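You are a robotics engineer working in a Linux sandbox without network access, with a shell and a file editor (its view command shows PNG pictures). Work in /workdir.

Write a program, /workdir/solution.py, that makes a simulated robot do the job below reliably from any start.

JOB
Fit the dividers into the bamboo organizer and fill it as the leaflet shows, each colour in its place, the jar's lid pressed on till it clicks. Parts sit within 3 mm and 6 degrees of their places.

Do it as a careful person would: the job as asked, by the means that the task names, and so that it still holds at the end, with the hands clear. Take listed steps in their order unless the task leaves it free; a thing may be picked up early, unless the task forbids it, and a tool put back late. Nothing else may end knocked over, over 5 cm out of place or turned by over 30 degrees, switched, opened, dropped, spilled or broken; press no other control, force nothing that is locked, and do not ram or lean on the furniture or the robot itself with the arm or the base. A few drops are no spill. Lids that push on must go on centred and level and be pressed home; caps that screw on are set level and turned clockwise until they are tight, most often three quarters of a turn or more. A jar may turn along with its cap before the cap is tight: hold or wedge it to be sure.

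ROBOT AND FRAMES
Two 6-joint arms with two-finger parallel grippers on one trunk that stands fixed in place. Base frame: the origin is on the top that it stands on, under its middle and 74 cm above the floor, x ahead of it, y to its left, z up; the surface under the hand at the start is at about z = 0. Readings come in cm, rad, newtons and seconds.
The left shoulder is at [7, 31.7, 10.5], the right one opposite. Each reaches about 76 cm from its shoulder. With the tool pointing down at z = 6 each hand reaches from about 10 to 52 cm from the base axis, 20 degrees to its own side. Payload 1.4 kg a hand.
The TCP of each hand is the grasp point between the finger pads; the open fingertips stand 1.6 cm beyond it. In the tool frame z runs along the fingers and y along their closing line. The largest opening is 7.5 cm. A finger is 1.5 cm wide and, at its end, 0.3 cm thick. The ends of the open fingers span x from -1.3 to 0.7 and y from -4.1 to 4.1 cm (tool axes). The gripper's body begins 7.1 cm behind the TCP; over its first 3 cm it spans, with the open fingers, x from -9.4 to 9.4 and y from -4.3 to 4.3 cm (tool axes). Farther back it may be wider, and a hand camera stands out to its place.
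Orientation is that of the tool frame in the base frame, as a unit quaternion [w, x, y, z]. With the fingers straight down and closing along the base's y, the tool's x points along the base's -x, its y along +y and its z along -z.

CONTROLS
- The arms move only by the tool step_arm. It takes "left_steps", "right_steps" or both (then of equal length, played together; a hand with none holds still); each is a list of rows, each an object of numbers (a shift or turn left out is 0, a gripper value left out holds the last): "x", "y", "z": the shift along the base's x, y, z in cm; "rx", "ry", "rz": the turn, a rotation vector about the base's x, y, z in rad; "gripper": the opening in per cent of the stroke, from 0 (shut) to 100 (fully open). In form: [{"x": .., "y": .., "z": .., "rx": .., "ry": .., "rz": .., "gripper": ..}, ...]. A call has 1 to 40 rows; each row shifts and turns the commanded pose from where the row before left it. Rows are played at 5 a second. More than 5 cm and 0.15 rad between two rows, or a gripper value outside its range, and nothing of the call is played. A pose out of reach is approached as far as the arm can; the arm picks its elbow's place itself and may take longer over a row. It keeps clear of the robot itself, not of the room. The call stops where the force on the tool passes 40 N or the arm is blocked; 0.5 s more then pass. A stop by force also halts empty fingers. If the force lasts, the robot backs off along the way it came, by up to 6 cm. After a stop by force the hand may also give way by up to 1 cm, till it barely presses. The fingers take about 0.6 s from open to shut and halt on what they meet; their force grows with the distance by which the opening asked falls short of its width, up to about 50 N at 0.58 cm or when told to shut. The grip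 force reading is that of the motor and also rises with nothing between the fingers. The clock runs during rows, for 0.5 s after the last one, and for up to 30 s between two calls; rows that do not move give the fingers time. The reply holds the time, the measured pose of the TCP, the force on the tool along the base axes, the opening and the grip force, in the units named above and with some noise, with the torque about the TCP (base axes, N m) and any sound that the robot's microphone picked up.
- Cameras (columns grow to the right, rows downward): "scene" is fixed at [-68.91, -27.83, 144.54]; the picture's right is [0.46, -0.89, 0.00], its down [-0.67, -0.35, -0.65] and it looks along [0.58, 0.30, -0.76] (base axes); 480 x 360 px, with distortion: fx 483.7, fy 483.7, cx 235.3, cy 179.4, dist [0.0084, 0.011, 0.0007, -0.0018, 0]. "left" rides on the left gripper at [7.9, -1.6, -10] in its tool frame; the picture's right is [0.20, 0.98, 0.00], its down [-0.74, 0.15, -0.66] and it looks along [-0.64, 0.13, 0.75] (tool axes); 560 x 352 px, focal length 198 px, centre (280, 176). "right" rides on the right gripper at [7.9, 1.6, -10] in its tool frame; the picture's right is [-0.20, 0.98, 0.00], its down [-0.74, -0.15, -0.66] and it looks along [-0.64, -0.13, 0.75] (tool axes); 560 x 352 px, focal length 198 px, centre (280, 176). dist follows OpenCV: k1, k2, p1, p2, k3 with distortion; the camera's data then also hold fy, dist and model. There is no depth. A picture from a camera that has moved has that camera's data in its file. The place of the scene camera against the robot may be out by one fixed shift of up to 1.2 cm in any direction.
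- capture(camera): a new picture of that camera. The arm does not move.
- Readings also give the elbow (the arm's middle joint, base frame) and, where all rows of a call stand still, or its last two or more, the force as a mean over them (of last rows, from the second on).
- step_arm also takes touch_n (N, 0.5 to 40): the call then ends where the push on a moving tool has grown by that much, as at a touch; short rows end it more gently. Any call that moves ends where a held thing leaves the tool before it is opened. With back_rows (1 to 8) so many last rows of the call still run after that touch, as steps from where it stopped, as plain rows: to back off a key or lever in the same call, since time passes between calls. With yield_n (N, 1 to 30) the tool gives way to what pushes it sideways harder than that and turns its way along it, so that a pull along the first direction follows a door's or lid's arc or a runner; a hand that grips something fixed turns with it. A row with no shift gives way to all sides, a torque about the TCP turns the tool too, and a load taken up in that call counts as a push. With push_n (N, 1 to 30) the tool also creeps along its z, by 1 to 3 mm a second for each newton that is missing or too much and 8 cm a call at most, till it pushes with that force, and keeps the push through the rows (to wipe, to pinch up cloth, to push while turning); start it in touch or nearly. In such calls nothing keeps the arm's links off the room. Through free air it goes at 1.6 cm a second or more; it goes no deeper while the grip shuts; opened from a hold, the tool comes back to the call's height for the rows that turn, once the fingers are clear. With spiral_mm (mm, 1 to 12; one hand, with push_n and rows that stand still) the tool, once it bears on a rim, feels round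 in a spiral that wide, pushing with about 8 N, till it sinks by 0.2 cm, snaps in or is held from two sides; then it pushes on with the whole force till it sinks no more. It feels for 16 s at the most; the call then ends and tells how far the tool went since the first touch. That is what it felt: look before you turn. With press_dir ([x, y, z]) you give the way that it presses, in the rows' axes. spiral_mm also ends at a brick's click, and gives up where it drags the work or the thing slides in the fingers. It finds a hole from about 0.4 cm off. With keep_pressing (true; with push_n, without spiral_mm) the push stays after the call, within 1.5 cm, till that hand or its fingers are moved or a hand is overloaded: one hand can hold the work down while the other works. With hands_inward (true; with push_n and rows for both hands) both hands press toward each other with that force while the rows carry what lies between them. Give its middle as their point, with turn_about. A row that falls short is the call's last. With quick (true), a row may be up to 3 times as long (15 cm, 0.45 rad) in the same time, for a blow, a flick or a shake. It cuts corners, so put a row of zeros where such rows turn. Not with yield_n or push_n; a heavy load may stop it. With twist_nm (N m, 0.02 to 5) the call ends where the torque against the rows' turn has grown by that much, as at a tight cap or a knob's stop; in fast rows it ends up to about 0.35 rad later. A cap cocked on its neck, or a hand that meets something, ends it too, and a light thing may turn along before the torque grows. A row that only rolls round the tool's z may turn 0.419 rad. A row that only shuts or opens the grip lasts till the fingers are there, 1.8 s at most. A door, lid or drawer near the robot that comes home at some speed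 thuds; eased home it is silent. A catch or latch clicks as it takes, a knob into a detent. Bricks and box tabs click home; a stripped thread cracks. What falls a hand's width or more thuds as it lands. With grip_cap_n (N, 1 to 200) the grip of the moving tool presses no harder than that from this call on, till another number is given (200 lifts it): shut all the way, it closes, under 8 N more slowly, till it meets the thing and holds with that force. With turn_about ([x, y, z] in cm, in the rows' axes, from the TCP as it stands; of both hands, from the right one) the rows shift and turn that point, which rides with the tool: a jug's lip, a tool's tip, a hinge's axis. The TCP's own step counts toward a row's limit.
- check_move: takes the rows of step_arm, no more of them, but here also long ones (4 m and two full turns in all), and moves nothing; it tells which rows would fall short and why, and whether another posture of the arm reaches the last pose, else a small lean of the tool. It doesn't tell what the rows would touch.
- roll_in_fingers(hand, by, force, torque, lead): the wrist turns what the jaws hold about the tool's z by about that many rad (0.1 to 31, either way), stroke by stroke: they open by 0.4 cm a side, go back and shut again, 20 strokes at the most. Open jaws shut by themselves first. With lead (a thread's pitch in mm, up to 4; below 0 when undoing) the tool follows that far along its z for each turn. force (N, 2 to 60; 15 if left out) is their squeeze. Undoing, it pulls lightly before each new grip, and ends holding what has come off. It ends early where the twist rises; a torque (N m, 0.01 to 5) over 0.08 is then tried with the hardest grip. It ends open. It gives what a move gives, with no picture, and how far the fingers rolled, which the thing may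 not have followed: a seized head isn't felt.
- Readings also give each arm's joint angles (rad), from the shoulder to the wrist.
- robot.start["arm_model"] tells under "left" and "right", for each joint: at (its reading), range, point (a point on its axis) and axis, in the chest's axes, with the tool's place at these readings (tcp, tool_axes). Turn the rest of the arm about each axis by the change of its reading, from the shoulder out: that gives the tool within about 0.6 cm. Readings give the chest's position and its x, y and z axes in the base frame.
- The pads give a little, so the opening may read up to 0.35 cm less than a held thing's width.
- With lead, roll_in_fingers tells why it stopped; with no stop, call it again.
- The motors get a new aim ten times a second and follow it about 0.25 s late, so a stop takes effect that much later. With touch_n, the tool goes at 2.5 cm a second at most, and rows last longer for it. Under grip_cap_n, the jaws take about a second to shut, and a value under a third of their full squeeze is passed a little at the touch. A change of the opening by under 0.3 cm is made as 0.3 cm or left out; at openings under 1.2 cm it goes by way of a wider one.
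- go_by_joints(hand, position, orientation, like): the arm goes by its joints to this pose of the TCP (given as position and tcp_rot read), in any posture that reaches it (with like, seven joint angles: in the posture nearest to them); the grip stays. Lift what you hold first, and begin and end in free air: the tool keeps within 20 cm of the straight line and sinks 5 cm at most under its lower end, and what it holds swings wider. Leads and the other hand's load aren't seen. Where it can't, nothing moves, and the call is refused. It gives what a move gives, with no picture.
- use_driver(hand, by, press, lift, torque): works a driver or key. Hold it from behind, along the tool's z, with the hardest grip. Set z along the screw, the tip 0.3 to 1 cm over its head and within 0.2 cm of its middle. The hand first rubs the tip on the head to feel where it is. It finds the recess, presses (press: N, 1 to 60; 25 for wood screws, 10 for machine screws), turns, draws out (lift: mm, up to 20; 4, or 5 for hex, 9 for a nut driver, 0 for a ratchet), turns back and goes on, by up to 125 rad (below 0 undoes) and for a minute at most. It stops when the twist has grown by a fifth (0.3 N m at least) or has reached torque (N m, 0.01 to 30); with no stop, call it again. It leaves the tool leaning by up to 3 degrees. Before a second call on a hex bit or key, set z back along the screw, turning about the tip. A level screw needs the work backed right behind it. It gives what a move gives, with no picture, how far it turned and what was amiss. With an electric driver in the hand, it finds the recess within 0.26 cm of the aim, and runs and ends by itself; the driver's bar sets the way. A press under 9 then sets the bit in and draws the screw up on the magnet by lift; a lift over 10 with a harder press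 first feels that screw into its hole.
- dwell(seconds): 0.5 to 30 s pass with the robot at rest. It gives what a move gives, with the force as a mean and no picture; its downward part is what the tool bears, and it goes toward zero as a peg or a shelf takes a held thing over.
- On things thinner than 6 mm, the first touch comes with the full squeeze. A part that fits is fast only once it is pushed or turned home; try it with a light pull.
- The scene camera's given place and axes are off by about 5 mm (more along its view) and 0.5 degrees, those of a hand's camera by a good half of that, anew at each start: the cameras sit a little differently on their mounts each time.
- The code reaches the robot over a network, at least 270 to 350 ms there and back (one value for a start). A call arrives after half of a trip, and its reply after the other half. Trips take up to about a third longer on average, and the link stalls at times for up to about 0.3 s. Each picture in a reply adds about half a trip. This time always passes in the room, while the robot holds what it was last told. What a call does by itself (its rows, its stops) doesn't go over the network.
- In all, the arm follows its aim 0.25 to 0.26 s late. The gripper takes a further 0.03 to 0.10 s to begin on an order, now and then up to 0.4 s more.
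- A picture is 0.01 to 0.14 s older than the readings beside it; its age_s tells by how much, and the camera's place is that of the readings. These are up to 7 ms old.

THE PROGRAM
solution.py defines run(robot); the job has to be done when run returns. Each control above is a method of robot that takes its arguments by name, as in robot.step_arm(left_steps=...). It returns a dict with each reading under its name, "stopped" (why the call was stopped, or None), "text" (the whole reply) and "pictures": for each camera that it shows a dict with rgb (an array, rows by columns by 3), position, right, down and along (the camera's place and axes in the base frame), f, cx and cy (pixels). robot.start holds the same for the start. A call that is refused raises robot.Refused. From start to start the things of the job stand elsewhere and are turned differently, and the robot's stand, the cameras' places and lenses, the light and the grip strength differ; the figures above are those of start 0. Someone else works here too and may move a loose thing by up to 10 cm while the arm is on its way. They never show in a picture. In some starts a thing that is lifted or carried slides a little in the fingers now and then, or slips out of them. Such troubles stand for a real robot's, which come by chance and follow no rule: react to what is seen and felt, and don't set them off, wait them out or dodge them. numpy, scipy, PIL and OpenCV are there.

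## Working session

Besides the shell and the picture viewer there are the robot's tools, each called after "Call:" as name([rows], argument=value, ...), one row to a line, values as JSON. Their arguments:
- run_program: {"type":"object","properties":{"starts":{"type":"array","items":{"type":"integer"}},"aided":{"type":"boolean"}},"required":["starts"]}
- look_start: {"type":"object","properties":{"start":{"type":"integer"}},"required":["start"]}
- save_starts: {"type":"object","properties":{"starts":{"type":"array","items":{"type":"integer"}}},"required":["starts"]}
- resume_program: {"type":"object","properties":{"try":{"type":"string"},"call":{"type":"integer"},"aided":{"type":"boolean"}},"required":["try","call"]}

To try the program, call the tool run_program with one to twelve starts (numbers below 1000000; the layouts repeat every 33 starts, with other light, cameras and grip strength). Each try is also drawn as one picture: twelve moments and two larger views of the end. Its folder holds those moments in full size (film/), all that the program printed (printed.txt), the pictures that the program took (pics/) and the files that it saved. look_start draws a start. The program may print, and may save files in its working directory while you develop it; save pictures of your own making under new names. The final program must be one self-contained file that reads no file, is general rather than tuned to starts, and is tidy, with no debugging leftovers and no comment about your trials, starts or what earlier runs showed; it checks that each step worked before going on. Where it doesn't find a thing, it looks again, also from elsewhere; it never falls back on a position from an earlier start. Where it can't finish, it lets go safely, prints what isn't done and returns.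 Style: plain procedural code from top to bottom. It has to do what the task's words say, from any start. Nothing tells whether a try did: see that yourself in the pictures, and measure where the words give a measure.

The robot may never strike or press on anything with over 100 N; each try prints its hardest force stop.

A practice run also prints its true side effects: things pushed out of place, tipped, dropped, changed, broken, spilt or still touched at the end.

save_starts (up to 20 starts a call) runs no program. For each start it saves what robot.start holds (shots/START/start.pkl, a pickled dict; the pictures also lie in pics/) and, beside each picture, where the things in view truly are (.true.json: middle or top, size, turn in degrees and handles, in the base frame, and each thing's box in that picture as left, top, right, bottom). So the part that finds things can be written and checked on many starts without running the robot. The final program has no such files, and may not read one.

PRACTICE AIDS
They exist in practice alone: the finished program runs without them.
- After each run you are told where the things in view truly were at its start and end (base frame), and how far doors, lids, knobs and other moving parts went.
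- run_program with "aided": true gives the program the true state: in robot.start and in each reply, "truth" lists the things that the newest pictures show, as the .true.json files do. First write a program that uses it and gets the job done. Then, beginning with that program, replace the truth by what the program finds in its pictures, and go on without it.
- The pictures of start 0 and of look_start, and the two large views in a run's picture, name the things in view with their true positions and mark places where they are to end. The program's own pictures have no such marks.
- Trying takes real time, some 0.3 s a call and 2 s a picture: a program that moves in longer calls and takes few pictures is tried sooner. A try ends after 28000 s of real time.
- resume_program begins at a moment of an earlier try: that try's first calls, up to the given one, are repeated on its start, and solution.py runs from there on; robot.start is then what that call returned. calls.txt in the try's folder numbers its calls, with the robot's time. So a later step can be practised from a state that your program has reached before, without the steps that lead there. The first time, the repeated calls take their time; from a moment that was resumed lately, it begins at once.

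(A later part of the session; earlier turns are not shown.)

```bash
cd /workdir && cat src/d_vision.py src/e_seeing.py
```

```text
# ---------------------------------------------------------------- pictures


EDGE_WEIGHT = 0.2
GRIPPER_BODY = np.array([(x, y, z) for x, z in ((1.4, -6.2), (3, -10)) for y in (-5.2, 5.2)])


def project(view, points):
    """Pixels of points given in the camera's frame."""
    return view.focal * points[..., :2] / np.maximum(points[..., 2:], 0.5) + view.centre


def rays_through(view, pixels):
    rays = np.concatenate([(pixels - view.centre) / view.focal, np.ones_like(pixels[..., :1])], -1)
    return rays @ place_of('camera')[:3, :3].T


def sample(image, pixels):
    """The image at these pixels, interpolated. Outside of it the values are 0."""
    flat = pixels.reshape(-1, pixels.shape[-2], 2).astype(np.float32)
    return cv2.remap(image, flat, None, cv2.INTER_LINEAR).reshape(pixels.shape[:-1] + image.shape[2:])


def colour_features(rgb):
    """Redness, blueness and brightness against the colour of the table."""
    light = np.log((rgb + 6) / (S.table_colour + 6))
    red, green, blue = np.moveaxis(light, -1, 0)
    return np.stack([red - green, blue - green, light.max(-1)], -1).astype(np.float32)


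def colour_likelihoods(features):
    """For each colour, how well each pixel agrees with it."""
    likely = []
    for mean, spread in np.float32(list(COLOURS.values())):
        distance = np.square((features - mean) / spread) @ np.ones(3, np.float32)
        likely.append(1 / (spread.prod() * np.square(np.square(1 + distance / 6))))
    return np.array(likely)


def make_view(picture):
    rgb = picture['rgb'].astype(np.float32)
    features = colour_features(cv2.GaussianBlur(rgb, (0, 0), 0.6))
    view = SimpleNamespace(rgb=rgb, features=features, likely=colour_likelihoods(features), shares={},
                           focal=picture['f'],
                           centre=np.array([picture['cx'], picture['cy']]) - 0.5,
                           reading=camera_pose(picture) @ inverse(S.mount))
    tone = np.sqrt(cv2.GaussianBlur(rgb, (0, 0), 0.7) / S.table_colour.astype(np.float32))
    view.slopes = [cv2.Scharr(tone, -1, *order) / 32 for order in ((1, 0), (0, 1))]
    return view


def clear_of_hand(view, fingers):
    """The part of the picture that neither the gripper's body nor these fingers hide."""
    clear = np.zeros(view.rgb.shape[:2], np.float32)
    clear[2:-2, 2:-2] = 1
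    outlines = [carry(relative('hand', 'camera'), GRIPPER_BODY)]
    for finger in fingers:
        outlines += np.split(carry(relative(finger, 'camera'), SHAPES[finger].corners), 2)
    for outline in outlines:
        hull = cv2.convexHull(project(view, outline).round().astype(np.int32))
        cv2.fillConvexPoly(clear, hull, 0)
        cv2.polylines(clear, [hull], True, 0, 5)
    return clear


def cast(rays, names):
    """What the camera's rays meet first: its depth, its colour and its face's normal."""
    origin = place_of('camera')[:3, 3]
    depth = np.where(rays[:, 2] < -0.01, -origin[2] / np.minimum(rays[:, 2], -0.01), 1e4) + 0.01
    colour = np.zeros(len(rays), int)
    normal = np.tile([0.0, 0.0, 1.0], (len(rays), 1))
    for name in names:
        model, T = SHAPES[name], place_of(name)
        start, along = (origin - T[:3, 3]) @ T[:3, :3], rays @ T[:3, :3] + 1e-12
        ends = (model.middle + np.array([[-1], [1]]) * model.half - start)[:, None] / along
        near = np.flatnonzero(ends.min(0).max(-1) <= ends.max(0).min(-1))
        if not len(near):
            continue
        slope = np.einsum('nk,pfk->npf', along[near], model.planes[..., :3], optimize=True) + 1e-14
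        reach = -(model.planes[..., :3] @ start + model.planes[..., 3]) / slope
        entries = np.where(slope < 0, reach, -np.inf)
        entry = entries.max(-1)
        entry[(entry > np.where(slope > 0, reach, np.inf).min(-1)) | (entry < 0)] = np.inf
        part = entry.argmin(1)
        first = np.flatnonzero(entry.min(1) < depth[near])
        hit, part = near[first], part[first]
        depth[hit], colour[hit] = entry[first, part], model.colours[part]
        normal[hit] = model.planes[part, entries[first, part].argmax(-1), :3] @ T[:3, :3].T
    return depth, colour, normal


def visible_edges(view, names, spacing=3.0):
    """Points on the edges of these things that should show, in the first thing's frame.

    Each comes with its pixel, the picture's normal that points out of the thing, the
    colours on its two sides and the way its pixel moves with the first thing's twist.
    """
    to_camera = relative(names[0], 'camera')
    points, tangents = [], []
    for name in names:
        edges, eye = SHAPES[name].edges, relative('camera', name)[:3, 3]
        facing = (edges[:, 2:] * (eye - edges[:, :1])).sum(-1) > 0
        sharp = (edges[:, 2] * edges[:, 3]).sum(-1) < 0.85
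        edges = edges[(facing[:, 0] != facing[:, 1]) | (facing[:, 0] & sharp)]
        span, sight = edges[:, 1] - edges[:, 0], edges[:, :2].mean(1) - eye
        length = view.focal * norm(np.cross(span, unit(sight))) / np.maximum(norm(sight), 6)
        ends = np.cumsum(length / spacing)
        marks = np.arange(0.5, ends[-1]) if len(ends) else np.zeros(0)
        k = np.searchsorted(ends, marks)
        share = 1 - (ends[k] - marks) * spacing / length[k]
        T = relative(name, names[0])
        points.append(carry(T, edges[k, 0] + share[:, None] * span[k]))
        tangents.append(unit(span[k]) @ T[:3, :3].T)
    points, tangents = np.vstack(points), np.vstack(tangents)
    seen = carry(to_camera, points)
    pixels = project(view, seen)
    keep = (seen[:, 2] > 2) & (sample(view.clear, np.vstack([pixels, [0, 0]]))[:-1] > 0.99)
    points, tangents, seen, pixels = points[keep], tangents[keep], seen[keep], pixels[keep]

    along = unit(project(view, seen + 0.01 * tangents @ to_camera[:3, :3].T) - pixels)
    normals = along[:, ::-1] * [1, -1]
    sides = np.vstack([pixels - 0.02 * normals, pixels + 0.02 * normals])
    depth, colour, face = (np.array(np.split(found, 2))
                           for found in cast(rays_through(view, sides), {*S.known, *names}))
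    miss = np.abs(depth - seen[:, 2])
    flip = np.where(miss.max(0) < 0.08, colour[1] > colour[0], miss[1] < miss[0])
    normals[flip] *= -1
    colour[:, flip] = colour[::-1, flip]
    crease = ((face[0] * face[1]).sum(-1) < 0.85) | (miss.max(0) > 0.3)
    shows = (miss.min(0) < 0.08) & (depth.min(0) > seen[:, 2] - 0.08) & (
        (colour[0] != colour[1]) | crease & (colour[0] != BLACK))

    slope = np.zeros((len(points), 2, 3))
    slope[:, 0, 0] = slope[:, 1, 1] = 1
    slope[:, :, 2] = -seen[:, :2] / seen[:, 2:]
    slope = view.focal / seen[:, 2, None, None] * slope @ to_camera[:3, :3]
    motion = np.concatenate([slope, np.cross(points[:, None], slope)], -1)
    return SimpleNamespace(points=points[shows], pixels=pixels[shows], normals=normals[shows],
                           inner=colour[0, shows], outer=colour[1, shows], motion=motion[shows])


def edges_after(view, names, twist):
    """The visible edges if these things were moved together by the first one's twist."""
    move = place_of(names[0]) @ from_twist(twist) @ inverse(place_of(names[0]))
    before = {name: S.frames[name].local for name in names if S.frames[name].parent not in names}
    for name, local in before.items():
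        S.frames[name].local = local @ inverse(place_of(name)) @ move @ place_of(name)
    edges = visible_edges(view, names)
    for name, local in before.items():
        S.frames[name].local = local
    return edges


def colour_share(view, inner, outer):
    """How likely each pixel is to show one colour rather than the other or the background."""
    if (inner, outer) not in view.shares:
        rivals = {outer, BLACK} if inner == WHITE else {outer, TABLE, WHITE, BLACK} - {inner}
        total = view.likely[inner] + sum(view.likely[rival] for rival in rivals) + 0.3
        view.shares[inner, outer] = view.likely[inner] / total
    return view.shares[inner, outer]


def colour_step(view, edges, pixels, reach):
    """How clearly each edge's own colour ends at these pixels, from -1 to 1."""
    step = np.zeros(pixels.shape[:-1], np.float32)
    for inner, outer in set(zip(edges.inner, edges.outer)):
        own = (edges.inner == inner) & (edges.outer == outer)
        share, offset = colour_share(view, inner, outer), reach * edges.normals[own]
        step[:, own] = sample(share, pixels[:, own] - offset) - sample(share, pixels[:, own] + offset)
    return step


def search_outline(view, edges, prior):
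    """The twist, among those that the prior allows, that best fits the colours' outline."""
    outline = np.flatnonzero(edges.inner != edges.outer)
    outline = outline[::1 + len(outline) // 200]
    edges = SimpleNamespace(**{key: value[outline] for key, value in vars(edges).items()})
    metric = np.einsum('nik,nil->kl', edges.motion, edges.motion) / len(outline)
    random = np.random.default_rng(0)
    best = np.zeros((1, 6))
    for size in (40, 10, 6, 3):
        spread = np.linalg.cholesky(inverse(inverse(2 * prior) + metric / size ** 2))
        draws = np.vstack([best, np.resize(best, (600, 6)) + random.normal(size=(600, 6)) @ spread.T])
        pixels = edges.pixels + np.einsum('nik,mk->mni', edges.motion, draws, optimize=True)
        clear = sample(view.clear, pixels)
        step = sum(colour_step(view, edges, pixels, reach) for reach in (2, 4, 7)) / 3
        score = (step * clear + 0.15 * (1 - clear)).mean(1)
        best = draws[np.argsort(0.004 * (draws @ inverse(prior) * draws).sum(1) - score)[:6]]
    return best[0]


def edge_peaks(view, edges, reach):
    """The clearest steps in the picture along each edge's normal: where, and how clear."""
    steps = np.arange(-reach - 0.5, reach + 0.6, 0.5)
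    pixels = edges.pixels + steps[:, None, None] * edges.normals
    along = edges.normals[:, ::-1] * [1, -1]
    slope = sum(sample(view.slopes[k], pixels + side * along) * edges.normals[:, k, None]
                for k in (0, 1) for side in (-1, 0, 1)) / 3
    strength = norm(slope) * (sample(view.clear, pixels) > 0.99)
    fitting = np.where(edges.inner == edges.outer, 0.6,
                       0.3 + np.clip(colour_step(view, edges, pixels, 2), -0.25, 0.7))
    before, at, after = strength[:-2], strength[1:-1], strength[2:]
    clearness = fitting[1:-1] * at ** 2 / (at ** 2 + 0.025 ** 2) * ((at >= before) & (at > after))
    offsets = steps[1:-1, None] + 0.25 * (after - before) / np.maximum(2 * at - before - after, 1e-9)
    order = np.argsort(-clearness, 0)[:4]
    return np.take_along_axis(offsets, order, 0), np.take_along_axis(clearness, order, 0)


def pull_to_peaks(rows, offsets, clearness, prior, twists, scales):
    """Let each twist settle on the peaks. Gives the best one with its normal equations."""
    for scale in scales:
        left = offsets - (twists @ rows.T)[:, None]
        near = clearness * np.exp(-0.5 * np.minimum(np.square(left / scale), 50))
        total = near.sum(1) + 0.08
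        information = np.einsum('mn,nk,nl->mkl', EDGE_WEIGHT * near.sum(1) / total / scale ** 2,
                                rows, rows, optimize=True)
        pull = EDGE_WEIGHT * (near * offsets).sum(1) / total / scale ** 2 @ rows
        score = EDGE_WEIGHT * np.log(total).sum(1) - 0.5 * (twists @ inverse(prior) * twists).sum(1)
        twists = np.linalg.solve(information + inverse(prior), pull[..., None])[..., 0]
    k = score.argmax()
    return twists[k], information[k], pull[k], near[k].max(0), score[k] + 1.5 * EDGE_WEIGHT * len(rows)


def fit(view, names):
    """Fit these things, as one rigid body, to the picture. The estimates stay as they are.

    Gives the twist of the first thing, its information matrix, how unlikely it was, the
    evidence for it, the shares of the outline and of the creases that were found, their
    sum and the outline's length in pixels. Gives None if too little shows.
    """
    prior = uncertainty(names[0], 'camera') + 1e-10 * np.eye(6)
    twist, random = np.zeros(6), np.random.default_rng(0)
    edges = visible_edges(view, names)
    if len(edges.points) < 10:
        return None
    doubt = np.sqrt(np.einsum('nik,kl,nil->n', edges.motion, prior, edges.motion).mean())
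    if doubt > 4 and (edges.inner != edges.outer).sum() >= 8:
        twist = search_outline(view, edges, prior)
    for reach, starts in [(12, 60)] * int(doubt > 2) + [(6, 30), (2.5, 1)]:
        if twist.any():
            edges = edges_after(view, names, twist)
        if len(edges.points) < 10:
            return None
        offsets, clearness = edge_peaks(view, edges, reach)
        rows = np.einsum('ni,nik->nk', edges.normals, edges.motion)
        spread = inverse(inverse(2 * prior) + rows.T @ rows / len(rows) / (reach / 5) ** 2)
        twists = twist + random.normal(size=(starts, 6)) @ np.linalg.cholesky(spread).T
        twists[0] = twist
        scales = np.geomspace(max(reach / 4, 1), 0.7, 7)
        twist, information, pull, found, score = pull_to_peaks(rows, offsets + rows @ twist, clearness,
                                                               prior, twists, scales)
    outline = edges.inner != edges.outer
    share, creases = ((found[kind] > 0.1).sum() / max(kind.sum(), 1) for kind in (outline, ~outline))
    return SimpleNamespace(twist=np.linalg.solve(information + 1e-4 * inverse(prior), pull),
                           information=information, length=3 * outline.sum(), score=score,
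                           surprise=twist @ np.linalg.solve(prior, twist),
                           share=share, creases=creases, quality=share + creases)


# ---------------------------------------------------------------- finding and following things

LOOSE_THINGS = ['organizer', 'rack', 'stand', 'jar', 'lid', *POLISHES, *LIPSTICKS]
WOOD = {COLOUR_NAMES.index(colour) for colour in ('bamboo', 'pale', 'brown')}


def colour_of_table(pictures):
    """The commonest colour near the arm's base, where the pictures show mostly table."""
    pixels = np.vstack([picture['rgb'][:130:4, ::4].reshape(-1, 3) for picture in pictures]) + 6.0
    colour = np.median(pixels, 0)
    for tolerance in (0.3, 0.15, 0.08, 0.05):
        red, green, blue = np.log(pixels / colour).T
        alike = (np.maximum(abs(red - green), abs(blue - green)) < tolerance) & (abs(green) < 0.5)
        colour = np.median(pixels[alike], 0)
    return colour - 6


def recall(view):
    """Put the estimated hand where it was when the picture was taken."""
    note_reading(view.reading)
    view.clear = clear_of_hand(view, FINGERS)


def corners_of(names):
    """The corners of these things, in the first one's frame."""
    return np.vstack([carry(relative(name, names[0]), SHAPES[name].corners) for name in names])


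def paint_outline(canvas, pixels, value):
    cv2.fillConvexPoly(canvas, cv2.convexHull(np.int32(pixels.clip(-3e3, 3e3) * 16)), value, shift=4)


def unexplained(view, names):
    """The part of the picture that neither the hand nor these things cover."""
    free = np.uint8(view.clear)
    for name in names:
        paint_outline(free, project(view, carry(relative(name, 'camera'), SHAPES[name].corners)), 0)
    return cv2.erode(free, np.ones((3, 3)))


def blobs_of(view, names, explained):
    """The largest patches with the colours of these things that no other thing explains."""
    colours = {colour for name in names for colour in SHAPES[name].colours if colour > BLACK}
    colours |= WOOD if colours & WOOD else set()
    free = unexplained(view, [other for other in explained if colours & set(SHAPES[other].colours)
                              or other == 'leaflet' and colours & WOOD])
    mask = free * (view.likely[list(colours)].sum(0) > 0.5 * view.likely.sum(0) + 0.3)
    mask = cv2.morphologyEx(cv2.morphologyEx(mask, cv2.MORPH_OPEN, np.ones((3, 3))),
                            cv2.MORPH_CLOSE, np.ones((3, 3)))
    _, labels, stats, _ = cv2.connectedComponentsWithStats(mask)
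    largest = [k + 1 for k in np.argsort(-stats[1:, cv2.CC_STAT_AREA])[:4]
               if stats[k + 1, cv2.CC_STAT_AREA] > 50]
    return [cv2.findNonZero(np.uint8(labels == k))[:, 0].astype(float) for k in largest], free


def best_draw(score, seeds, spread, stages):
    """Search at random for the values with the highest score, in ever narrower stages."""
    random = np.random.default_rng(0)
    for width, count in stages:
        steps = random.normal(size=(count, len(spread))) * spread * width
        draws = np.vstack([seeds, np.resize(seeds, steps.shape) + steps])
        scores = score(draws)
        seeds = draws[np.argsort(-scores)[:count // 25]]
    return seeds[0], scores.max()


def match_blob(view, blob, free, corners):
    """The pose on the table whose outline best covers the blob, and how well it does."""
    scale = min(1.0, 50 / np.ptp(blob, axis=0).max())
    free = cv2.resize(free, None, fx=scale, fy=scale, interpolation=cv2.INTER_NEAREST)
    patch = np.zeros_like(free)
    paint_outline(patch, blob * scale, 1)
    patch &= free
    corners = corners[ConvexHull(corners).vertices]
    eye, ray = place_of('camera')[:3, 3], rays_through(view, blob.mean(0))
    middle = eye + ray * (corners[:, 2].mean() - eye[2]) / min(ray[2], -0.05)
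    size = norm(corners[:, :2]).max()
    doubt = np.sqrt(uncertainty('camera')[3:, 3:].trace()) * norm(middle - eye) / 2

    def overlap(pixels):
        canvas = np.zeros_like(free)
        paint_outline(canvas, pixels * scale, 1)
        return cv2.countNonZero(canvas & patch) / cv2.countNonZero(canvas & free | patch)

    def score(draws):
        outlines = project(view, carry(inverse(place_of('camera')) @ pose(*draws.T), corners))
        return np.array([overlap(pixels) for pixels in outlines]) - 0.01 * np.square(draws[:, 2] / doubt)

    best, match = best_draw(score, [[*middle[:2], 0, 0]], [size + 1, size + 1, doubt, 3],
                            [(0.4, 400), (0.2, 200), (0.08, 150), (0.03, 80)])
    return pose(*best * [1, 1, 0, 1]), match


def match_tops(view, name):
    """Poses on the table where the picture, redrawn from above, shows this white thing's top."""
    model, cell = SHAPES[name], 0.25
    top = 2 * model.half[2]
    grid = np.dstack(np.meshgrid(np.arange(-15, 70, cell), np.arange(-35, 65, cell), top))
    pixels = project(view, carry(inverse(place_of('camera')), grid))
    whiteness = view.features[..., 2] - 2 * abs(view.features[..., :2]).sum(-1)
    plan = sample(whiteness.clip(-0.8, 0.8) * view.clear, pixels)
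    plan += np.random.default_rng(0).normal(0, 0.05, plan.shape).astype(np.float32)
    size = int(model.half.max() / cell) + 5
    patch = np.dstack(np.meshgrid(*[np.arange(-size, size + 1) * cell] * 2, top - 0.05))
    matches = []
    for yaw in np.arange(0, 180, 10 if name == 'stand' else 180) * DEG:
        points = carry(pose(yaw=-yaw), patch)
        heights = np.einsum('yxk,pfk->yxpf', points, model.planes[..., :3]) + model.planes[..., 3]
        gap = heights.max(-1).min(-1)
        counts = (abs(points[..., :2]) < model.half[:2]).all(-1) if name == 'stand' else gap < 0.9
        match = cv2.matchTemplate(plan, np.float32(gap < 0), cv2.TM_CCOEFF_NORMED, mask=np.uint8(counts))
        for _ in range(3):
            _, score, _, (column, row) = cv2.minMaxLoc(match)
            matches.append((pose(*grid[row + size, column + size, :2], 0, yaw), score))
            cv2.circle(match, (column, row), size, 0, -1)
    return [match for match in matches if match[1] > 0.62]


def find_leaflet(views):
    """Find the leaflet as the sheet that covers most of the cream paper in the pictures."""
    across, up = combinations(np.linspace(-20.5, 20.5, 16), np.linspace(0.02, 0.98, 13))
    points = np.c_[14 * up, across, 26.5 * up]
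    S.known = [name for name in S.known if name != 'leaflet']
    others = np.vstack([carry(place_of(name), SHAPES[name].middle + SHAPES[name].half * [(1, 1, 0), (1, -1, 0),
                                                                                         (-1, 1, 0), (-1, -1, 0)])
                        for name in S.known])
    cameras, votes = [], []
    for view in views:
        recall(view)
        cameras.append(inverse(place_of('camera')))
        redness, _, brightness = cv2.split(view.features)
        overexposed = view.rgb[..., 0] > 248
        paper = np.minimum((redness - 0.015) / 0.03 + 9 * overexposed, brightness / 0.15).clip(-0.7, 1)
        paper = cv2.morphologyEx(np.float32(paper), cv2.MORPH_CLOSE, np.ones((9, 9)))
        votes.append(cv2.blur(paper * unexplained(view, S.known), (9, 9)))

    def score(draws):
        places, total = pose(*draws[:, :2].T, 0, draws[:, 2]), 0
        for view, camera, vote in zip(views, cameras, votes):
            poses = camera @ places
            seen = carry(poses, points)
            facing = (poses[:, :3, 3] * (poses[:, :3, :3] @ [0.88, 0, -0.47])).sum(-1).clip(0)
            total += facing * (sample(vote, project(view, seen)) / seen[..., 2].clip(22) ** 3).sum(1)
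        inside = ([7, 21] - abs(carry(inverse(places), others)[..., :2] - [7, 0])).min(-1).max(-1)
        return total * np.exp(-0.1 * inside.clip(0))

    starts = about_base(*combinations(np.arange(25, 90, 5), np.arange(-80, 41, 6) * DEG, np.arange(-1.2, 1.3, 0.3)))
    best, match = best_draw(score, np.c_[starts[:, :2, 3], yaw_of(starts) + np.pi], [4, 4, 0.2],
                            [(0.5, 2000), (0.7, 2000), (0.35, 800), (0.12, 400)])
    if match > 0.02:
        set_frame('leaflet', None, pose(*best[:2], 0, best[2]), EXACT)
        S.known.append('leaflet')
    TRACE('leaflet', best, match, None)


def find(view, name, bar=0.0):
    """Look anywhere on the table for a fit of a thing, with its riders, over the bar. Tells if there is one."""
    names = riding_with(name) if name in S.known or name != 'rack' else ['rack', *DIVIDERS]
    others = [other for other in S.known if other not in names]
    missed = bar or name in S.lost or name not in S.known
    if name in ('stand', 'lid'):
        matches = match_tops(view, name) if missed else []
    else:
        blobs, free = blobs_of(view, names, others if missed else S.known)
        corners = corners_of(names)[48 if name in LIPSTICKS else 0:]
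        matches = [match_blob(view, blob, free, corners) for blob in blobs]
        matches = [match for match in matches if match[1] > 0.65]
    core = SHAPES[name].middle + SHAPES[name].half * np.vstack([np.eye(3), -np.eye(3)]) * 0.6
    matches = [(place, score) for place, score in matches if norm(place[:2, 3] - ARM_BASE) < 90 and
               clearance(place[None], np.c_[core, np.zeros(6)], others + ROBOT_PARTS, 0)[0] > 0]
    frame = S.frames[name]
    before = frame.parent, frame.local, S.covariance.copy()
    places = [place for place, _ in sorted(matches, key=lambda match: -match[1])[:3]]
    if name == 'rack' and name not in S.known:
        places += [place @ pose(yaw=np.pi) for place in places]
    elif name in ('organizer', 'rack') and name in S.known:
        places = [place @ pose(yaw=np.pi * ((inverse(place) @ frame.local)[0, 0] < 0)) for place in places]
    fits = []
    for place in places:
        set_frame(name, None, place, EXACT)
        loosen_on_table(name, 0.8, 0.1)
        result = fit(view, names)
        TRACE(name, 0, result, place)
        boxy = name in ('stand', 'rack') or name == 'organizer' and name in S.known
        if agrees(result, 0.75) and result.quality > bar and (
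                not boxy or result.creases > 0.6 and result.length > 8 * SHAPES[name].half.sum()):
            fits.append((result, place))
    if not fits:
        frame.parent, frame.local, S.covariance = before
        return False
    result, place = max(fits, key=lambda pair: pair[0].quality)
    set_frame(name, None, place, EXACT)
    loosen_on_table(name, 20, 1)
    update(name, 'camera', 0.1 * result.information, result.twist)
    S.known += [other for other in names if other not in S.known]
    S.lost.discard(name)
    TRACE('found', name, before[1], None)
    return True


def turn_organizer_right(views, margin=1.0):
    """Tell the organizer's ends apart by which way round its grooves fit the pictures. Tells if it was wrong."""
    frame, found = S.frames['organizer'], []
    for _ in range(2):
        found.append(0)
        for view in views:
            recall(view)
            result = fit(view, ['organizer'])
            found[-1] += result.creases * result.length if result else 0
        frame.local = frame.local @ pose(yaw=np.pi)
    TRACE('flip', found, None, None)
    wrong = found[1] > margin * found[0]
    if wrong:
        set_frame('organizer', None, frame.local @ pose(yaw=np.pi), [0.2, 0.2, 0.005, 5e-4, 5e-4, 0.01])
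    return wrong


def turn_lid_right(view):
    """Tell from close by which side up the lid lies. On its hollow side the rim is brighter than the inside."""
    place, angles = place_of('lid'), np.arange(36) * 10 * DEG
    rings = np.array([2.42, 2.05])[:, None, None] * np.c_[np.cos(angles), np.sin(angles), 0 * angles]
    pixels = project(view, carry(relative('lid', 'camera'), rings + [0, 0, 1.4 * (place[2, 2] > 0)]))
    rim, inside = sample(view.features, pixels)[..., 2]
    close = norm(relative('lid', 'camera')[:3, 3]) < 23 and sample(view.clear, pixels).mean() > 0.9
    if close and place[2, 2] * np.sign(np.median(rim - inside) - 0.18) > 0.95:
        set_frame('lid', None, place @ pose(z=1.4, roll=np.pi), np.repeat([0.2, 0.01], 3))


def TRACE(*a):
    pass


def agrees(result, share=0.6):
    return result is not None and result.length >= 40 and result.share > share


def allow_for_moving(name):
    """Allow for a thing having slid in the fingers, in its slot or on the table."""
    if name == S.held:
        loosen(name, [0.4, 0.02, 0.4, 0.004, 0.07, 0.004], relative('hand', name) @ PADS)
    elif name in DIVIDERS and S.frames[name].parent:
        loosen(name, [0.5, 0.05, 0.5, 0.01, 0.06, 0.005])
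    else:
        loosen_on_table(name, 0.7, 0.08)


def colour_cover(view, name, twist):
    """How many more pixels show a thing's own colour than not, where it would lie after this twist."""
    frame, local = S.frames[name], S.frames[name].local
    frame.local = local @ from_twist(twist)
    outline = np.zeros(view.clear.shape, np.uint8)
    paint_outline(outline, project(view, carry(relative(name, 'camera'), SHAPES[name].corners)), 1)
    rows, columns = 2 * np.array(np.nonzero((outline * view.clear)[::2, ::2]))
    colours = cast(rays_through(view, np.c_[columns, rows]), [name])[1]
    frame.local, likely = local, view.likely[:, rows, columns]
    votes = 2 * likely[colours, np.arange(len(rows))] / (likely.sum(0) + 0.3) - 1
    return 4 * votes[colours > BLACK].sum()


def fit_if_moved(view, name, result):
    """A clearly better fit that allows for a thing having moved, or else the given one."""
    frame = S.frames[name]
    local, covariance = frame.local, S.covariance
    best, bar = (result, local, covariance), max(result.score + 2.4 if result else 0, 2.5)
    cover = colour_cover(view, name, EXACT) if name == S.held and name not in DIVIDERS else None
    for swing in np.arange(-48, 49, 8) * DEG if name == S.held and not agrees(result, 0.7) else [0]:
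        frame.local, S.covariance = PADS @ pose(pitch=swing) @ inverse(PADS) @ local, covariance.copy()
        allow_for_moving(name)
        wider = fit(view, riding_with(name))
        if agrees(wider, 0.65) and wider.score > bar and (
                cover is None or colour_cover(view, name, wider.twist) >= cover):
            if wider.surprise > 12 and name != S.held:
                loosen_on_table(name, 5, 0.5)
            best, bar = (wider, frame.local, S.covariance), wider.score
    result, frame.local, S.covariance = best
    return result


def follow(view, name):
    """Update a thing from the picture. If its place is seen to be empty, it counts as lost."""
    result = fit(view, riding_with(name))
    if name == S.held or agrees(result, -1) and (result.share < 0.75 or result.surprise > 20):
        result = fit_if_moved(view, name, result)
    # A box that has slid along its walls still fits in part.
    doubtful = name in ('organizer', 'rack') and result and result.length > 150 and result.quality < 1.5
    if doubtful and find(view, name, result.quality + 0.15):
        result = fit(view, riding_with(name))
    TRACE('follow', name, result, None)
    if agrees(result):
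        update(name, 'camera', result.information, result.twist)
        view.seen.add(name)
        S.lost.discard(name)
    elif result and result.share < 0.4 and result.length > 70:
        S.lost.add(name)


def observe(view, closely=(), sought=LOOSE_THINGS):
    """Take in a picture: the camera's pose, the things that show, and those that moved."""
    recall(view)
    view.seen = set()
    resting = [name for name in S.known if name not in {*S.lost, *riding_with('hand'), 'leaflet'}]
    result = fit(view, resting) if resting else None
    if agrees(result, 0.7) and result.surprise < 70:
        update(resting[0], 'camera', 0.1 * result.information, result.twist)
    for name in S.known:
        if S.frames[name].parent in (None, 'hand') and name != 'leaflet' or name in closely:
            follow(view, name)
    if 'lid' in view.seen.intersection(closely) and S.frames['lid'].parent is None:
        turn_lid_right(view)
    for name in sought:
        may_have_moved = name in POLISHES + LIPSTICKS + ['jar'] and S.frames[name].parent is None
        missed = name not in S.known or name in S.lost and name != S.held
        if name not in S.fallen and (missed or may_have_moved and name not in view.seen) and find(view, name):
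            follow(view, name)


def fit_fingers(view):
    """Learn from the outline of the empty fingers how the camera sits on the hand."""
    view.clear = clear_of_hand(view, [])
    result = fit(view, FINGERS)
    if agrees(result, 0.7):
        update(FINGERS[0], 'camera', 0.3 * result.information, result.twist)
    TRACE('fingers', 0, result, S.frames['camera'].local)
```

```bash
cd /workdir && cat src/f_ways.py src/g_moves.py src/h_grips.py
```

```text
# ---------------------------------------------------------------- clearance and free ways

FAR = 2.0
HAND_BALLS = np.array([(x, y, z, 2.4) for x in (-7, -1.6) for y in (-2.6, 2.6) for z in (-9.3, -13)] +
                      [(-4.3, 0, -10, 3), (4, -1, -11, 2), (8.7, -1.7, -11, 2.1),
                       (-4.4, 0, -17, 5), (-4.4, 0, -23, 5), (-8.6, -2.9, -6.8, 1.5), (-8.6, 2.9, -6.8, 1.5)])


def skin_of(name, frame):
    """Points on a thing and on what rides with it, as balls without radius in this frame."""
    points = np.vstack([carry(relative(part, frame), SHAPES[part].skin) for part in riding_with(name)])
    return np.c_[points, np.zeros(len(points))]


def hand_balls(opening):
    """Balls that cover the hand at this opening, in the tool's frame."""
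    points = np.vstack([np.vstack([SHAPES[finger].corners, SHAPES[finger].skin]) + [0, side * opening / 2, 0]
                        for finger, side in zip(FINGERS, (-1, 1))])
    return np.vstack([HAND_BALLS, np.c_[points, np.zeros(len(points))]])


def moving_balls():
    """Balls that cover the hand as it is now, and what it holds."""
    return np.vstack([hand_balls(S.opening), skin_of(S.held, 'hand')]) if S.held else hand_balls(S.opening)


def obstacles(leaving_out=None):
    left_out = riding_with(leaving_out) if leaving_out else []
    return [name for name in S.known + ROBOT_PARTS if name not in left_out]


def clearance(tools, balls, names, caution=1.5):
    """The least gap between balls that ride with each pose and the table or these things."""
    if len(tools) * len(balls) > 300000:
        return np.hstack([clearance(some, balls, names, caution) for some in np.array_split(tools, 2)])
    points = carry(tools, balls[:, :3])
    radii = np.broadcast_to(balls[:, 3], points.shape[:-1])
    gaps = np.minimum(points[..., 2] - radii, FAR)
    low, high = (points - radii[..., None]).min(1), (points + radii[..., None]).max(1)
    for name in names:
        model, T = SHAPES[name], place_of(name)
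        margin = caution if name == 'leaflet' else 0
        middle, half = carry(T, model.middle)[0], abs(T[:3, :3]) @ model.half + FAR + margin
        close = np.flatnonzero(((low < middle + half) & (high > middle - half)).all(-1))
        local = (points[close] - T[:3, 3]) @ T[:3, :3]
        outside = norm(np.maximum(abs(local - model.middle) - model.half, 0))
        rows, columns = np.nonzero(outside - radii[close] < FAR + margin)
        heights = local[rows, columns] @ model.planes[..., :3].transpose(0, 2, 1) + model.planes[:, None, :, 3]
        gap = np.maximum(heights.max(-1).min(0), np.where(outside > 0, outside, -np.inf)[rows, columns])
        at = close[rows], columns
        gaps[at] = np.minimum(gaps[at], gap - radii[at] - margin)
    return gaps.min(1)


def joints_reaching(tools):
    """Joint readings that bring the true tool to these poses, and their room to the limits."""
    joints = joints_for(inverse(place_of('base')) @ tools @ inverse(S.frames['hand'].local))
    return joints - S.joint_error, np.minimum(room_of(joints), room_of(joints - S.joint_error))


def true_tools(joints):
    return place_of('base') @ links_of(joints + S.joint_error)[-1] @ S.frames['hand'].local


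def strain(tools):
    """A cost for poses near the limits of the arm. It is infinite beyond them."""
    room = joints_reaching(tools)[1]
    return np.where(room > 0.05, 6 * np.exp(-room.clip(0) / 0.08), np.inf)


def crowding(tools, costs, balls, names):
    """The costs with a share added for small gaps. Each cost has its poses in the last axis."""
    costs, usable = costs.copy(), np.isfinite(costs)
    if usable.any():
        gaps = clearance(tools[usable].reshape(-1, 4, 4), balls, names).reshape(usable.sum(), -1).min(1)
        costs[usable] += np.where(gaps > 0.12, 6 * np.exp(-gaps.clip(0) / 0.3), np.inf)
    return costs


def shortest_way(states, weights, free):
    """The shortest free way over the states from the first to the second one, or None."""
    gaps = norm((states[:, None] - states) * weights)
    by_way_of = np.full(gaps.shape, np.inf)
    by_way_of[0, 0], ways = 0, {}
    for _ in range(2500):
        a, b = np.unravel_index((by_way_of + 1.3 * gaps[1]).argmin(), gaps.shape)
        cost, by_way_of[a, b] = by_way_of[a, b], np.inf
        if not np.isfinite(cost):
            break
        if a == b or free(np.linspace(states[a], states[b], int(gaps[a, b] / 1.2) + 2)):
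            ways[b] = ways.get(a, []) + [states[b]]
            if b == 1:
                return np.array(ways[b])
            by_way_of[b] = cost + gaps[b] + 2
            by_way_of[:, list(ways)] = np.inf
    return None


def way_to(goal, detour):
    """Joint readings on a free way for the hand, and what it holds, to this pose, or None.

    Near its ends the way may be as tight as they are. A detour gets away from the robot sooner
    and may lean the held part farther.
    """
    target, room = joints_reaching(goal)
    if room < 0.01:
        raise NoWay('a pose is out of reach')
    ends = np.array([place_of('hand'), goal])
    balls, groups = moving_balls(), (obstacles(S.held), ['body zone'])
    end_gaps = [clearance(ends, balls, names) for names in groups]
    upright = relative(S.held, 'hand')[:3, 2] if S.held else np.zeros(3)
    lowest = (ends[:, 2, :3] @ upright).min() - (0.15 if detour else 0.02)

    def clear(tools):
        fine, distances = tools[:, 2, :3] @ upright > lowest, np.array([apart(end, tools) for end in ends])
        for names, gaps, growth in zip(groups, end_gaps, (0.3, 0.25 if detour else 0.08)):
            needed = (gaps[:, None] - 0.1 + growth * distances).min(0)
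            fine &= clearance(tools, balls, names) > np.minimum(needed, 1.5)
        return fine

    states = np.array([S.joints, target])
    if clear(true_tools(np.linspace(*states, int(apart(*ends) / 1.2) + 3))).all() and not detour:
        return states
    blend = S.random.uniform(-0.6, 1.6, (900, 1)).clip(0, 1)
    joints = S.joints + blend * (target - S.joints)
    up, out, aside, swing = S.random.uniform([0, -9, -0.12, -0.1], [11, 3, 0.12, 0.45], (900, 4)).T
    tools, radial = true_tools(joints), pose(yaw=-joints[:, 0])
    places = tools[:, :3, 3] + (radial @ pose(out, 30 * aside, up))[:, :3, 3]
    tools = radial @ pose(pitch=-swing) @ inverse(radial) @ tools
    tools[:, :3, 3] = places
    steps = np.array([1.5, 3, 5])[:, None]
    tools = np.vstack([*ends @ pose(z=-steps), *raised(ends, steps), tools])
    joints, room = joints_reaching(tools)
    reached = room > np.where(np.arange(len(tools)) < 12, 0.01, 0.08)
    joints, tools = joints[reached], tools[reached]
    states = np.vstack([states, joints[clear(tools)][:200]])
    return shortest_way(states, [35, 30, 22, 20, 18, 12], lambda line: clear(true_tools(line)).all())


# ---------------------------------------------------------------- moves

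STROKE = 7.5


def row_of(step):
    return dict(zip(('x', 'y', 'z', 'rx', 'ry', 'rz'), step.tolist()))


def play(aims):
    """Lead the commanded pose through these readings."""
    rows = []
    for step in map(difference, [S.aim, *aims], aims):
        count = int(max(norm(step[:3]) / 4.5, norm(step[3:]) / 0.14)) + 1
        rows += [row_of(step / count)] * count
    S.aim = aims[-1]
    for first in range(0, len(rows), 40):
        send(rows[first:first + 40])


def send(rows, **options):
    note_reply(S.robot.step_arm(left_steps=rows, **options))
    if S.reply['stopped'] or 'out of reach' in S.reply['text']:
        S.aim = S.reading
        raise Trouble(f"the arm stopped: {S.reply['stopped'] or 'out of reach'}")
    if S.held and not still_holds():
        raise Trouble(f'the {S.held} slipped out')


def still_holds():
    return S.opening > 0.32 * S.width


def eased(count):
    """Shares of a way that starts and ends gently."""
    return (1 - np.cos(np.linspace(0, np.pi, int(count) + 2)[1:])) / 2


def reading_for(tool):
    joints, room = joints_reaching(tool)
    if np.min(room) < -0.01:
        raise NoWay('a pose is out of reach')
    return links_of(joints)[-1]


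def robot_allows(aims, first):
    """Ask the robot if it keeps clear of itself at these readings, from the first one that counts."""
    rows = [row_of(step) for step in map(difference, [S.aim, *aims], aims)]
    text = S.robot.check_move(left_steps=rows)['text']
    return 'would meet' not in text or int(re.findall(r'\d+', text.split('(')[0])[-1]) <= first


def clear_of_body(tools):
    """Tell if the robot allows these tool poses, and the lowest of them with a little to spare."""
    lowest = tools[tools[:, 2, 3].argmin()]
    towards = [0.6 * unit(centre - lowest[:2, 3]) for centre in (ARM_BASE, np.zeros(2))]
    joints = joints_reaching(np.array([*tools, *[pose(*shift, -0.35) @ lowest for shift in towards]]))[0]
    return robot_allows(links_of(np.vstack([np.linspace(joints_for(S.aim), joints[0], 9)[1:], joints[1:]]))[-1], 7)


def slide(goal, pace=1.0):
    """Move the tool straight to a pose, by about the pace in cm a row."""
    aim = reading_for(goal)
    step = difference(S.aim, aim)
    play([shifted(S.aim, share * step) for share in eased(apart(S.aim, aim) / pace)])


def travel(goal):
    """Move the tool to a pose, on a way that keeps clear of everything."""
    for detour in (False, False, True, True, True):
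        way = way_to(goal, detour)
        if way is None:
            continue
        way[0] = joints_for(S.aim)
        aims = []
        for a, b in zip(way, way[1:]):
            count = max(abs(b - a) @ [45, 35, 25, 20, 18, 8] / 3.5, abs(b - a).max() / 0.07)
            aims += [links_of(a + share * (b - a))[-1] for share in eased((1.5 if S.held else 1) * count + 1)]
        if robot_allows(aims[::-1 - len(aims) // 40][::-1], 1):
            break
    else:
        raise NoWay('there is no free way')
    play(aims)
    if norm(difference(S.reading, S.aim)[:3]) > 0.7 and norm(S.reply['left_contact_force']) > 12:
        raise Trouble('the hand is blocked')
    S.aim = shifted(S.aim, 0.3 * difference(S.aim, S.reading))


def nudge(step):
    """Move the commanded pose on by a small shift and turn."""
    play([shifted(S.aim, share * step) for share in eased(norm(step * [1, 1, 1, 12, 12, 12]) / 0.8)])


def settle(goal, tolerance):
    """Correct the tool's pose by the readings until it is within the tolerance."""
    for _ in range(4):
        step = difference(S.reading, reading_for(goal))
        if norm(step * [1, 1, 0.6, 4, 4, 6]) < tolerance:
            return
        nudge(step)


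def set_opening(opening):
    send([{'gripper': float(np.clip(100 * opening / STROKE, 0, 100))}], grip_cap_n=200)


def take_picture():
    return S.robot.capture(camera='left')['pictures']['left']


def look(*closely):
    """Take a picture and learn from it. Its view has the names of the things that were seen."""
    if S.held:
        loosen(S.held, [0.03, 0.005, 0.03, 0.001, 0.01, 0.001], relative('hand', S.held))
    view = make_view(take_picture())
    observe(view, closely)
    return view


def around(radius, azimuth, height, tilt):
    """A tool pose given around the arm's base."""
    x, y = ARM_BASE + radius * np.array([np.cos(azimuth), np.sin(azimuth)])
    return tool_pose(x, y, height, azimuth, tilt)


def look_at(point, heading, *closely, tilt=12 * DEG):
    """Go to where the camera sees this point, about along the heading, and look."""
    headings, tilts, heights = combinations(heading + np.arange(-120, 121, 15) * DEG,
                                            np.arange(0, 49, 8) * DEG, [11, 13, 15, 17])
    tools = tool_pose(0, 0, heights, headings, tilts)
    eyes, rays = (tools @ S.mount)[:, :3, 3], tools[:, :3, :3] @ [-0.33, 0.05, 0.94]
    tools[:, :2, 3] += point[:2] - (eyes + rays * (point[2] - eyes[:, 2:]) / rays[:, 2:])[:, :2]
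    costs = strain(tools) + 3 * abs(headings - heading) + 4 * abs(tilts - tilt) + 0.3 * abs(heights - 13)
    costs[clearance(tools, moving_balls(), obstacles(S.held) + ['body zone']) < 1.5] = np.inf
    if not np.isfinite(costs.min()):
        raise NoWay('a place cannot be looked at')
    travel(tools[costs.argmin()])
    return look(*closely)


# ---------------------------------------------------------------- grips

BACK, FAR_BACK = pose(z=-3.6), pose(z=-7.0)
TILTS = np.array([-12, 0, 8, 16, 24, 32, 40]) * DEG
INWARD_TILTS = np.array([-36, -24]) * DEG


def grip_at(x, y, z, heading, tilt, roll=0.0):
    """The tool's pose with the middle of its pads at this point."""
    return tool_pose(x, y, z, heading, tilt) @ pose(roll=roll) @ inverse(PADS)


def part(name, home, place, entry, width, depth):
    """Where a part belongs, how high it has to be to go in, and how it can be gripped.

    The grips are given in its frame. Those in one row differ by turns that leave it the same.
    """
    half = SHAPES[name].half
    if name in DIVIDERS:
        spots, turns, headings, tilts = 0.6 * np.arange(-int(half[0]), int(half[0]) + 1), [0], [0, np.pi], TILTS
    elif name == 'stand':
        spots, turns, headings, tilts = [-1.7, 0, 1.7], [0, np.pi], [0], TILTS
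    else:
        spots, turns, headings, tilts = [0], np.arange(24) * 15 * DEG, [0], np.r_[INWARD_TILTS, TILTS]
    x, heading, tilt = combinations(spots, headings, tilts)
    grips = grip_at(x, 0, 2 * half[2] - depth + 0.72 * np.cos(tilt) + 0.6 * abs(np.sin(tilt)), heading, tilt)
    return SimpleNamespace(home=home, place=place, entry=entry, width=width, turns=pose(yaw=turns),
                           grips=pose(yaw=turns) @ grips[:, None],
                           costs=0.9 * abs(x) + np.square((tilt - 12 * DEG) / (20 * DEG)))


PARTS = {name: part(name, *data) for name, data in {
    'first long divider': ('organizer', pose(0, -3.0, FLOOR), 4.1, 0.4, 1.7),
    'second long divider': ('organizer', pose(0, 1.4, FLOOR), 4.1, 0.4, 1.7),
    'first cross divider': ('organizer', pose(-5.8, 0, FLOOR, np.pi / 2), 4.1, 0.4, 1.7),
    'second cross divider': ('organizer', pose(-1.4, 0, FLOOR, np.pi / 2), 4.1, 0.4, 1.7),
    'short divider': ('organizer', pose(4.4, 2.4, FLOOR, np.pi / 2), 4.1, 0.4, 1.7),
    'red polish': ('organizer', pose(-8.0, -5.2, FLOOR), 4.1, 1.7, 2.8),
    'teal polish': ('organizer', pose(-3.6, -5.2, FLOOR), 4.1, 1.7, 2.8),
    'yellow polish': ('organizer', pose(-8.0, -0.8, FLOOR), 4.1, 1.7, 2.8),
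    'blue polish': ('organizer', pose(-3.6, -0.8, FLOOR), 4.1, 1.7, 2.8),
    'stand': ('organizer', pose(4.4, -5.2, FLOOR), 4.1, 3.6, 1.0),
    'pink lipstick': ('stand', pose(-HOLE_PITCH, 0, HOLE_FLOOR), 2.6, 1.98, 2.6),
    'orange lipstick': ('stand', pose(0, 0, HOLE_FLOOR), 2.6, 1.98, 2.6),
    'purple lipstick': ('stand', pose(HOLE_PITCH, 0, HOLE_FLOOR), 2.6, 1.98, 2.6),
    'jar': ('organizer', pose(7.3, 4.4, FLOOR), 4.1, 5.0, 2.4),
    'lid': ('jar', pose(0, 0, 6.2), 0.8, 5.2, 1.05),
}.items()}


def seat_of(name):
    return place_of(PARTS[name].home) @ PARTS[name].place


def wide_for(width):
    return min(width + 1.8, STROKE)


def narrow_for(width):
    return width + 1.2


def loose_for(width):
    return max(width + 0.8, 1.3)


def effort(tools, rise):
    """The strain of reaching these poses and of those that much higher."""
    return np.maximum(strain(tools), strain(raised(tools, rise)))


def ways_to_and_from(tools, rise):
    """The poses on the way to these tool poses from behind, and on the way up from them."""
    return np.stack([tools @ BACK, tools @ pose(z=-1.5), tools, raised(tools, rise / 2), raised(tools, rise)], -3)


def cost_of_grips(tools, rise, opening, names):
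    costs = np.maximum(effort(tools, rise), strain(tools @ BACK))
    return crowding(ways_to_and_from(tools, rise), costs, hand_balls(opening), names)


def cost_of_taking(name, grips, opening):
    tools = place_of(name) @ grips
    costs = cost_of_grips(tools, lift_for(name), opening, obstacles())
    usable = np.isfinite(costs)
    if usable.any():
        costs[usable] += 2 * (FAR - clearance(raised(tools[usable], -0.3), hand_balls(opening), ['body zone']))
    return costs


def cost_of_usual_grips(name):
    return cost_of_taking(name, PARTS[name].grips, wide_for(PARTS[name].width)) + PARTS[name].costs[:, None]


def cheapest_grip(name, grips, costs):
    """The row and column of the cheapest grip on a part that the robot allows. Grips tried before cost more."""
    tools = place_of(name) @ grips
    costs = costs + sum(5 * (apart(tool, tools) < 2.5) for tool in S.tried)
    for _ in range(30):
        if not np.isfinite(costs.min()):
            break
        best = np.unravel_index(costs.argmin(), costs.shape)
        if clear_of_body(ways_to_and_from(tools[best], lift_for(name))):
            TRACE('grip', name, costs.min(), grips[best])
            S.tried.append(tools[best])
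            return best
        costs[apart(tools[best], tools) < 3.5] = np.inf
    raise NoGrip(f'there is no grip for the {name}')


def choose_grip(name):
    """The grip that suits both where the part is and where it belongs."""
    item = PARTS[name]
    to_put = cost_of_grips(seat_of(name) @ item.grips, item.entry + 1.2, loose_for(item.width), obstacles(name))
    return item.grips[cheapest_grip(name, item.grips, cost_of_usual_grips(name) + to_put.min(1)[:, None])]


def lowest_point(name):
    return carry(place_of(name), SHAPES[name].corners)[:, 2].min()


def over_organizer(name):
    middle = carry(relative(name, 'organizer'), SHAPES[name].middle)[0]
    return (abs(middle) < SHAPES['organizer'].half)[:2].all()


def lift_for(name):
    """How far a part is lifted straight up: out of the rack, a cell or a hole."""
    clear = RIM + (2.3 if name in LIPSTICKS else 1.0)
    return max(2.2, clear - lowest_point(name) if over_organizer(name) else 0)


def close_on(name, grip, width, opening, force, rise):
    """Go to a thing, guided by the camera, and close the fingers on it."""
    set_opening(opening)
    far = place_of(name) @ grip @ FAR_BACK
    if np.isfinite(strain(far)) and clearance(far[None], hand_balls(S.opening), obstacles())[0] > 1:
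        travel(far)
        look(name)
        if name in S.lost:
            raise Trouble(f'the {name} is not where it was')
    expected = place_of(name) @ grip
    travel(expected @ BACK)
    for _ in range(2):
        if name not in look(name).seen or apart(expected, place_of(name) @ grip) > 3:
            raise Trouble(f'the {name} is not where it was')
        settle(place_of(name) @ grip @ BACK, 0.15)
    ways = ways_to_and_from(place_of(name) @ grip, rise)
    if joints_reaching(ways)[1].min() < 0.01 or clearance(ways, hand_balls(S.opening), obstacles()).min() < 0:
        raise Trouble(f'the grip on the {name} does not suit any more')
    slide(place_of(name) @ grip, 0.7)
    look(name)
    settle(place_of(name) @ grip, 0.12)
    send([{'gripper': 0.0}] + [{}] * 4, grip_cap_n=force)
    TRACE('closed', name, S.opening, S.reply['left_gripper_force'])
    if not width - 0.9 < S.opening < width + 0.5 or S.opening < 0.08:
        set_opening(opening)
        slide(place_of('hand') @ BACK)
        raise Trouble(f'the fingers missed the {name}')
    S.held, S.width = name, width


def grasp(name, grip, lift, width=None):
    """Close the fingers on a part and lift it. For an odd grip, which has its own width, they open less."""
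    opening = narrow_for(width) if width else wide_for(PARTS[name].width)
    close_on(name, grip, width or PARTS[name].width, opening, 200 if name in DIVIDERS else 30, lift)
    S.taken_from, S.grip = place_of(name), grip
    # The pads centre and square the part. It keeps only its offset in their plane.
    offset = to_twist(relative(name, 'hand') @ grip) * [1, 0, 1, 0, 1, 0]
    set_frame(name, 'hand', from_twist(offset) @ inverse(grip), EXACT)
    loosen(name, [0.12, 0.01, 0.08, 0.004, 0.02, 0.003], relative('hand', name))
    slide(raised(place_of('hand'), lift), 0.5)
    look()


def let_go():
    """Open the fingers a little and draw them back from what they held."""
    name, S.held = S.held, None
    attach(name, None)
    send([{'gripper': 100 * loose_for(S.width) / STROKE}] + [{}] * 2)
    slide(place_of('hand') @ BACK, 0.6)
```

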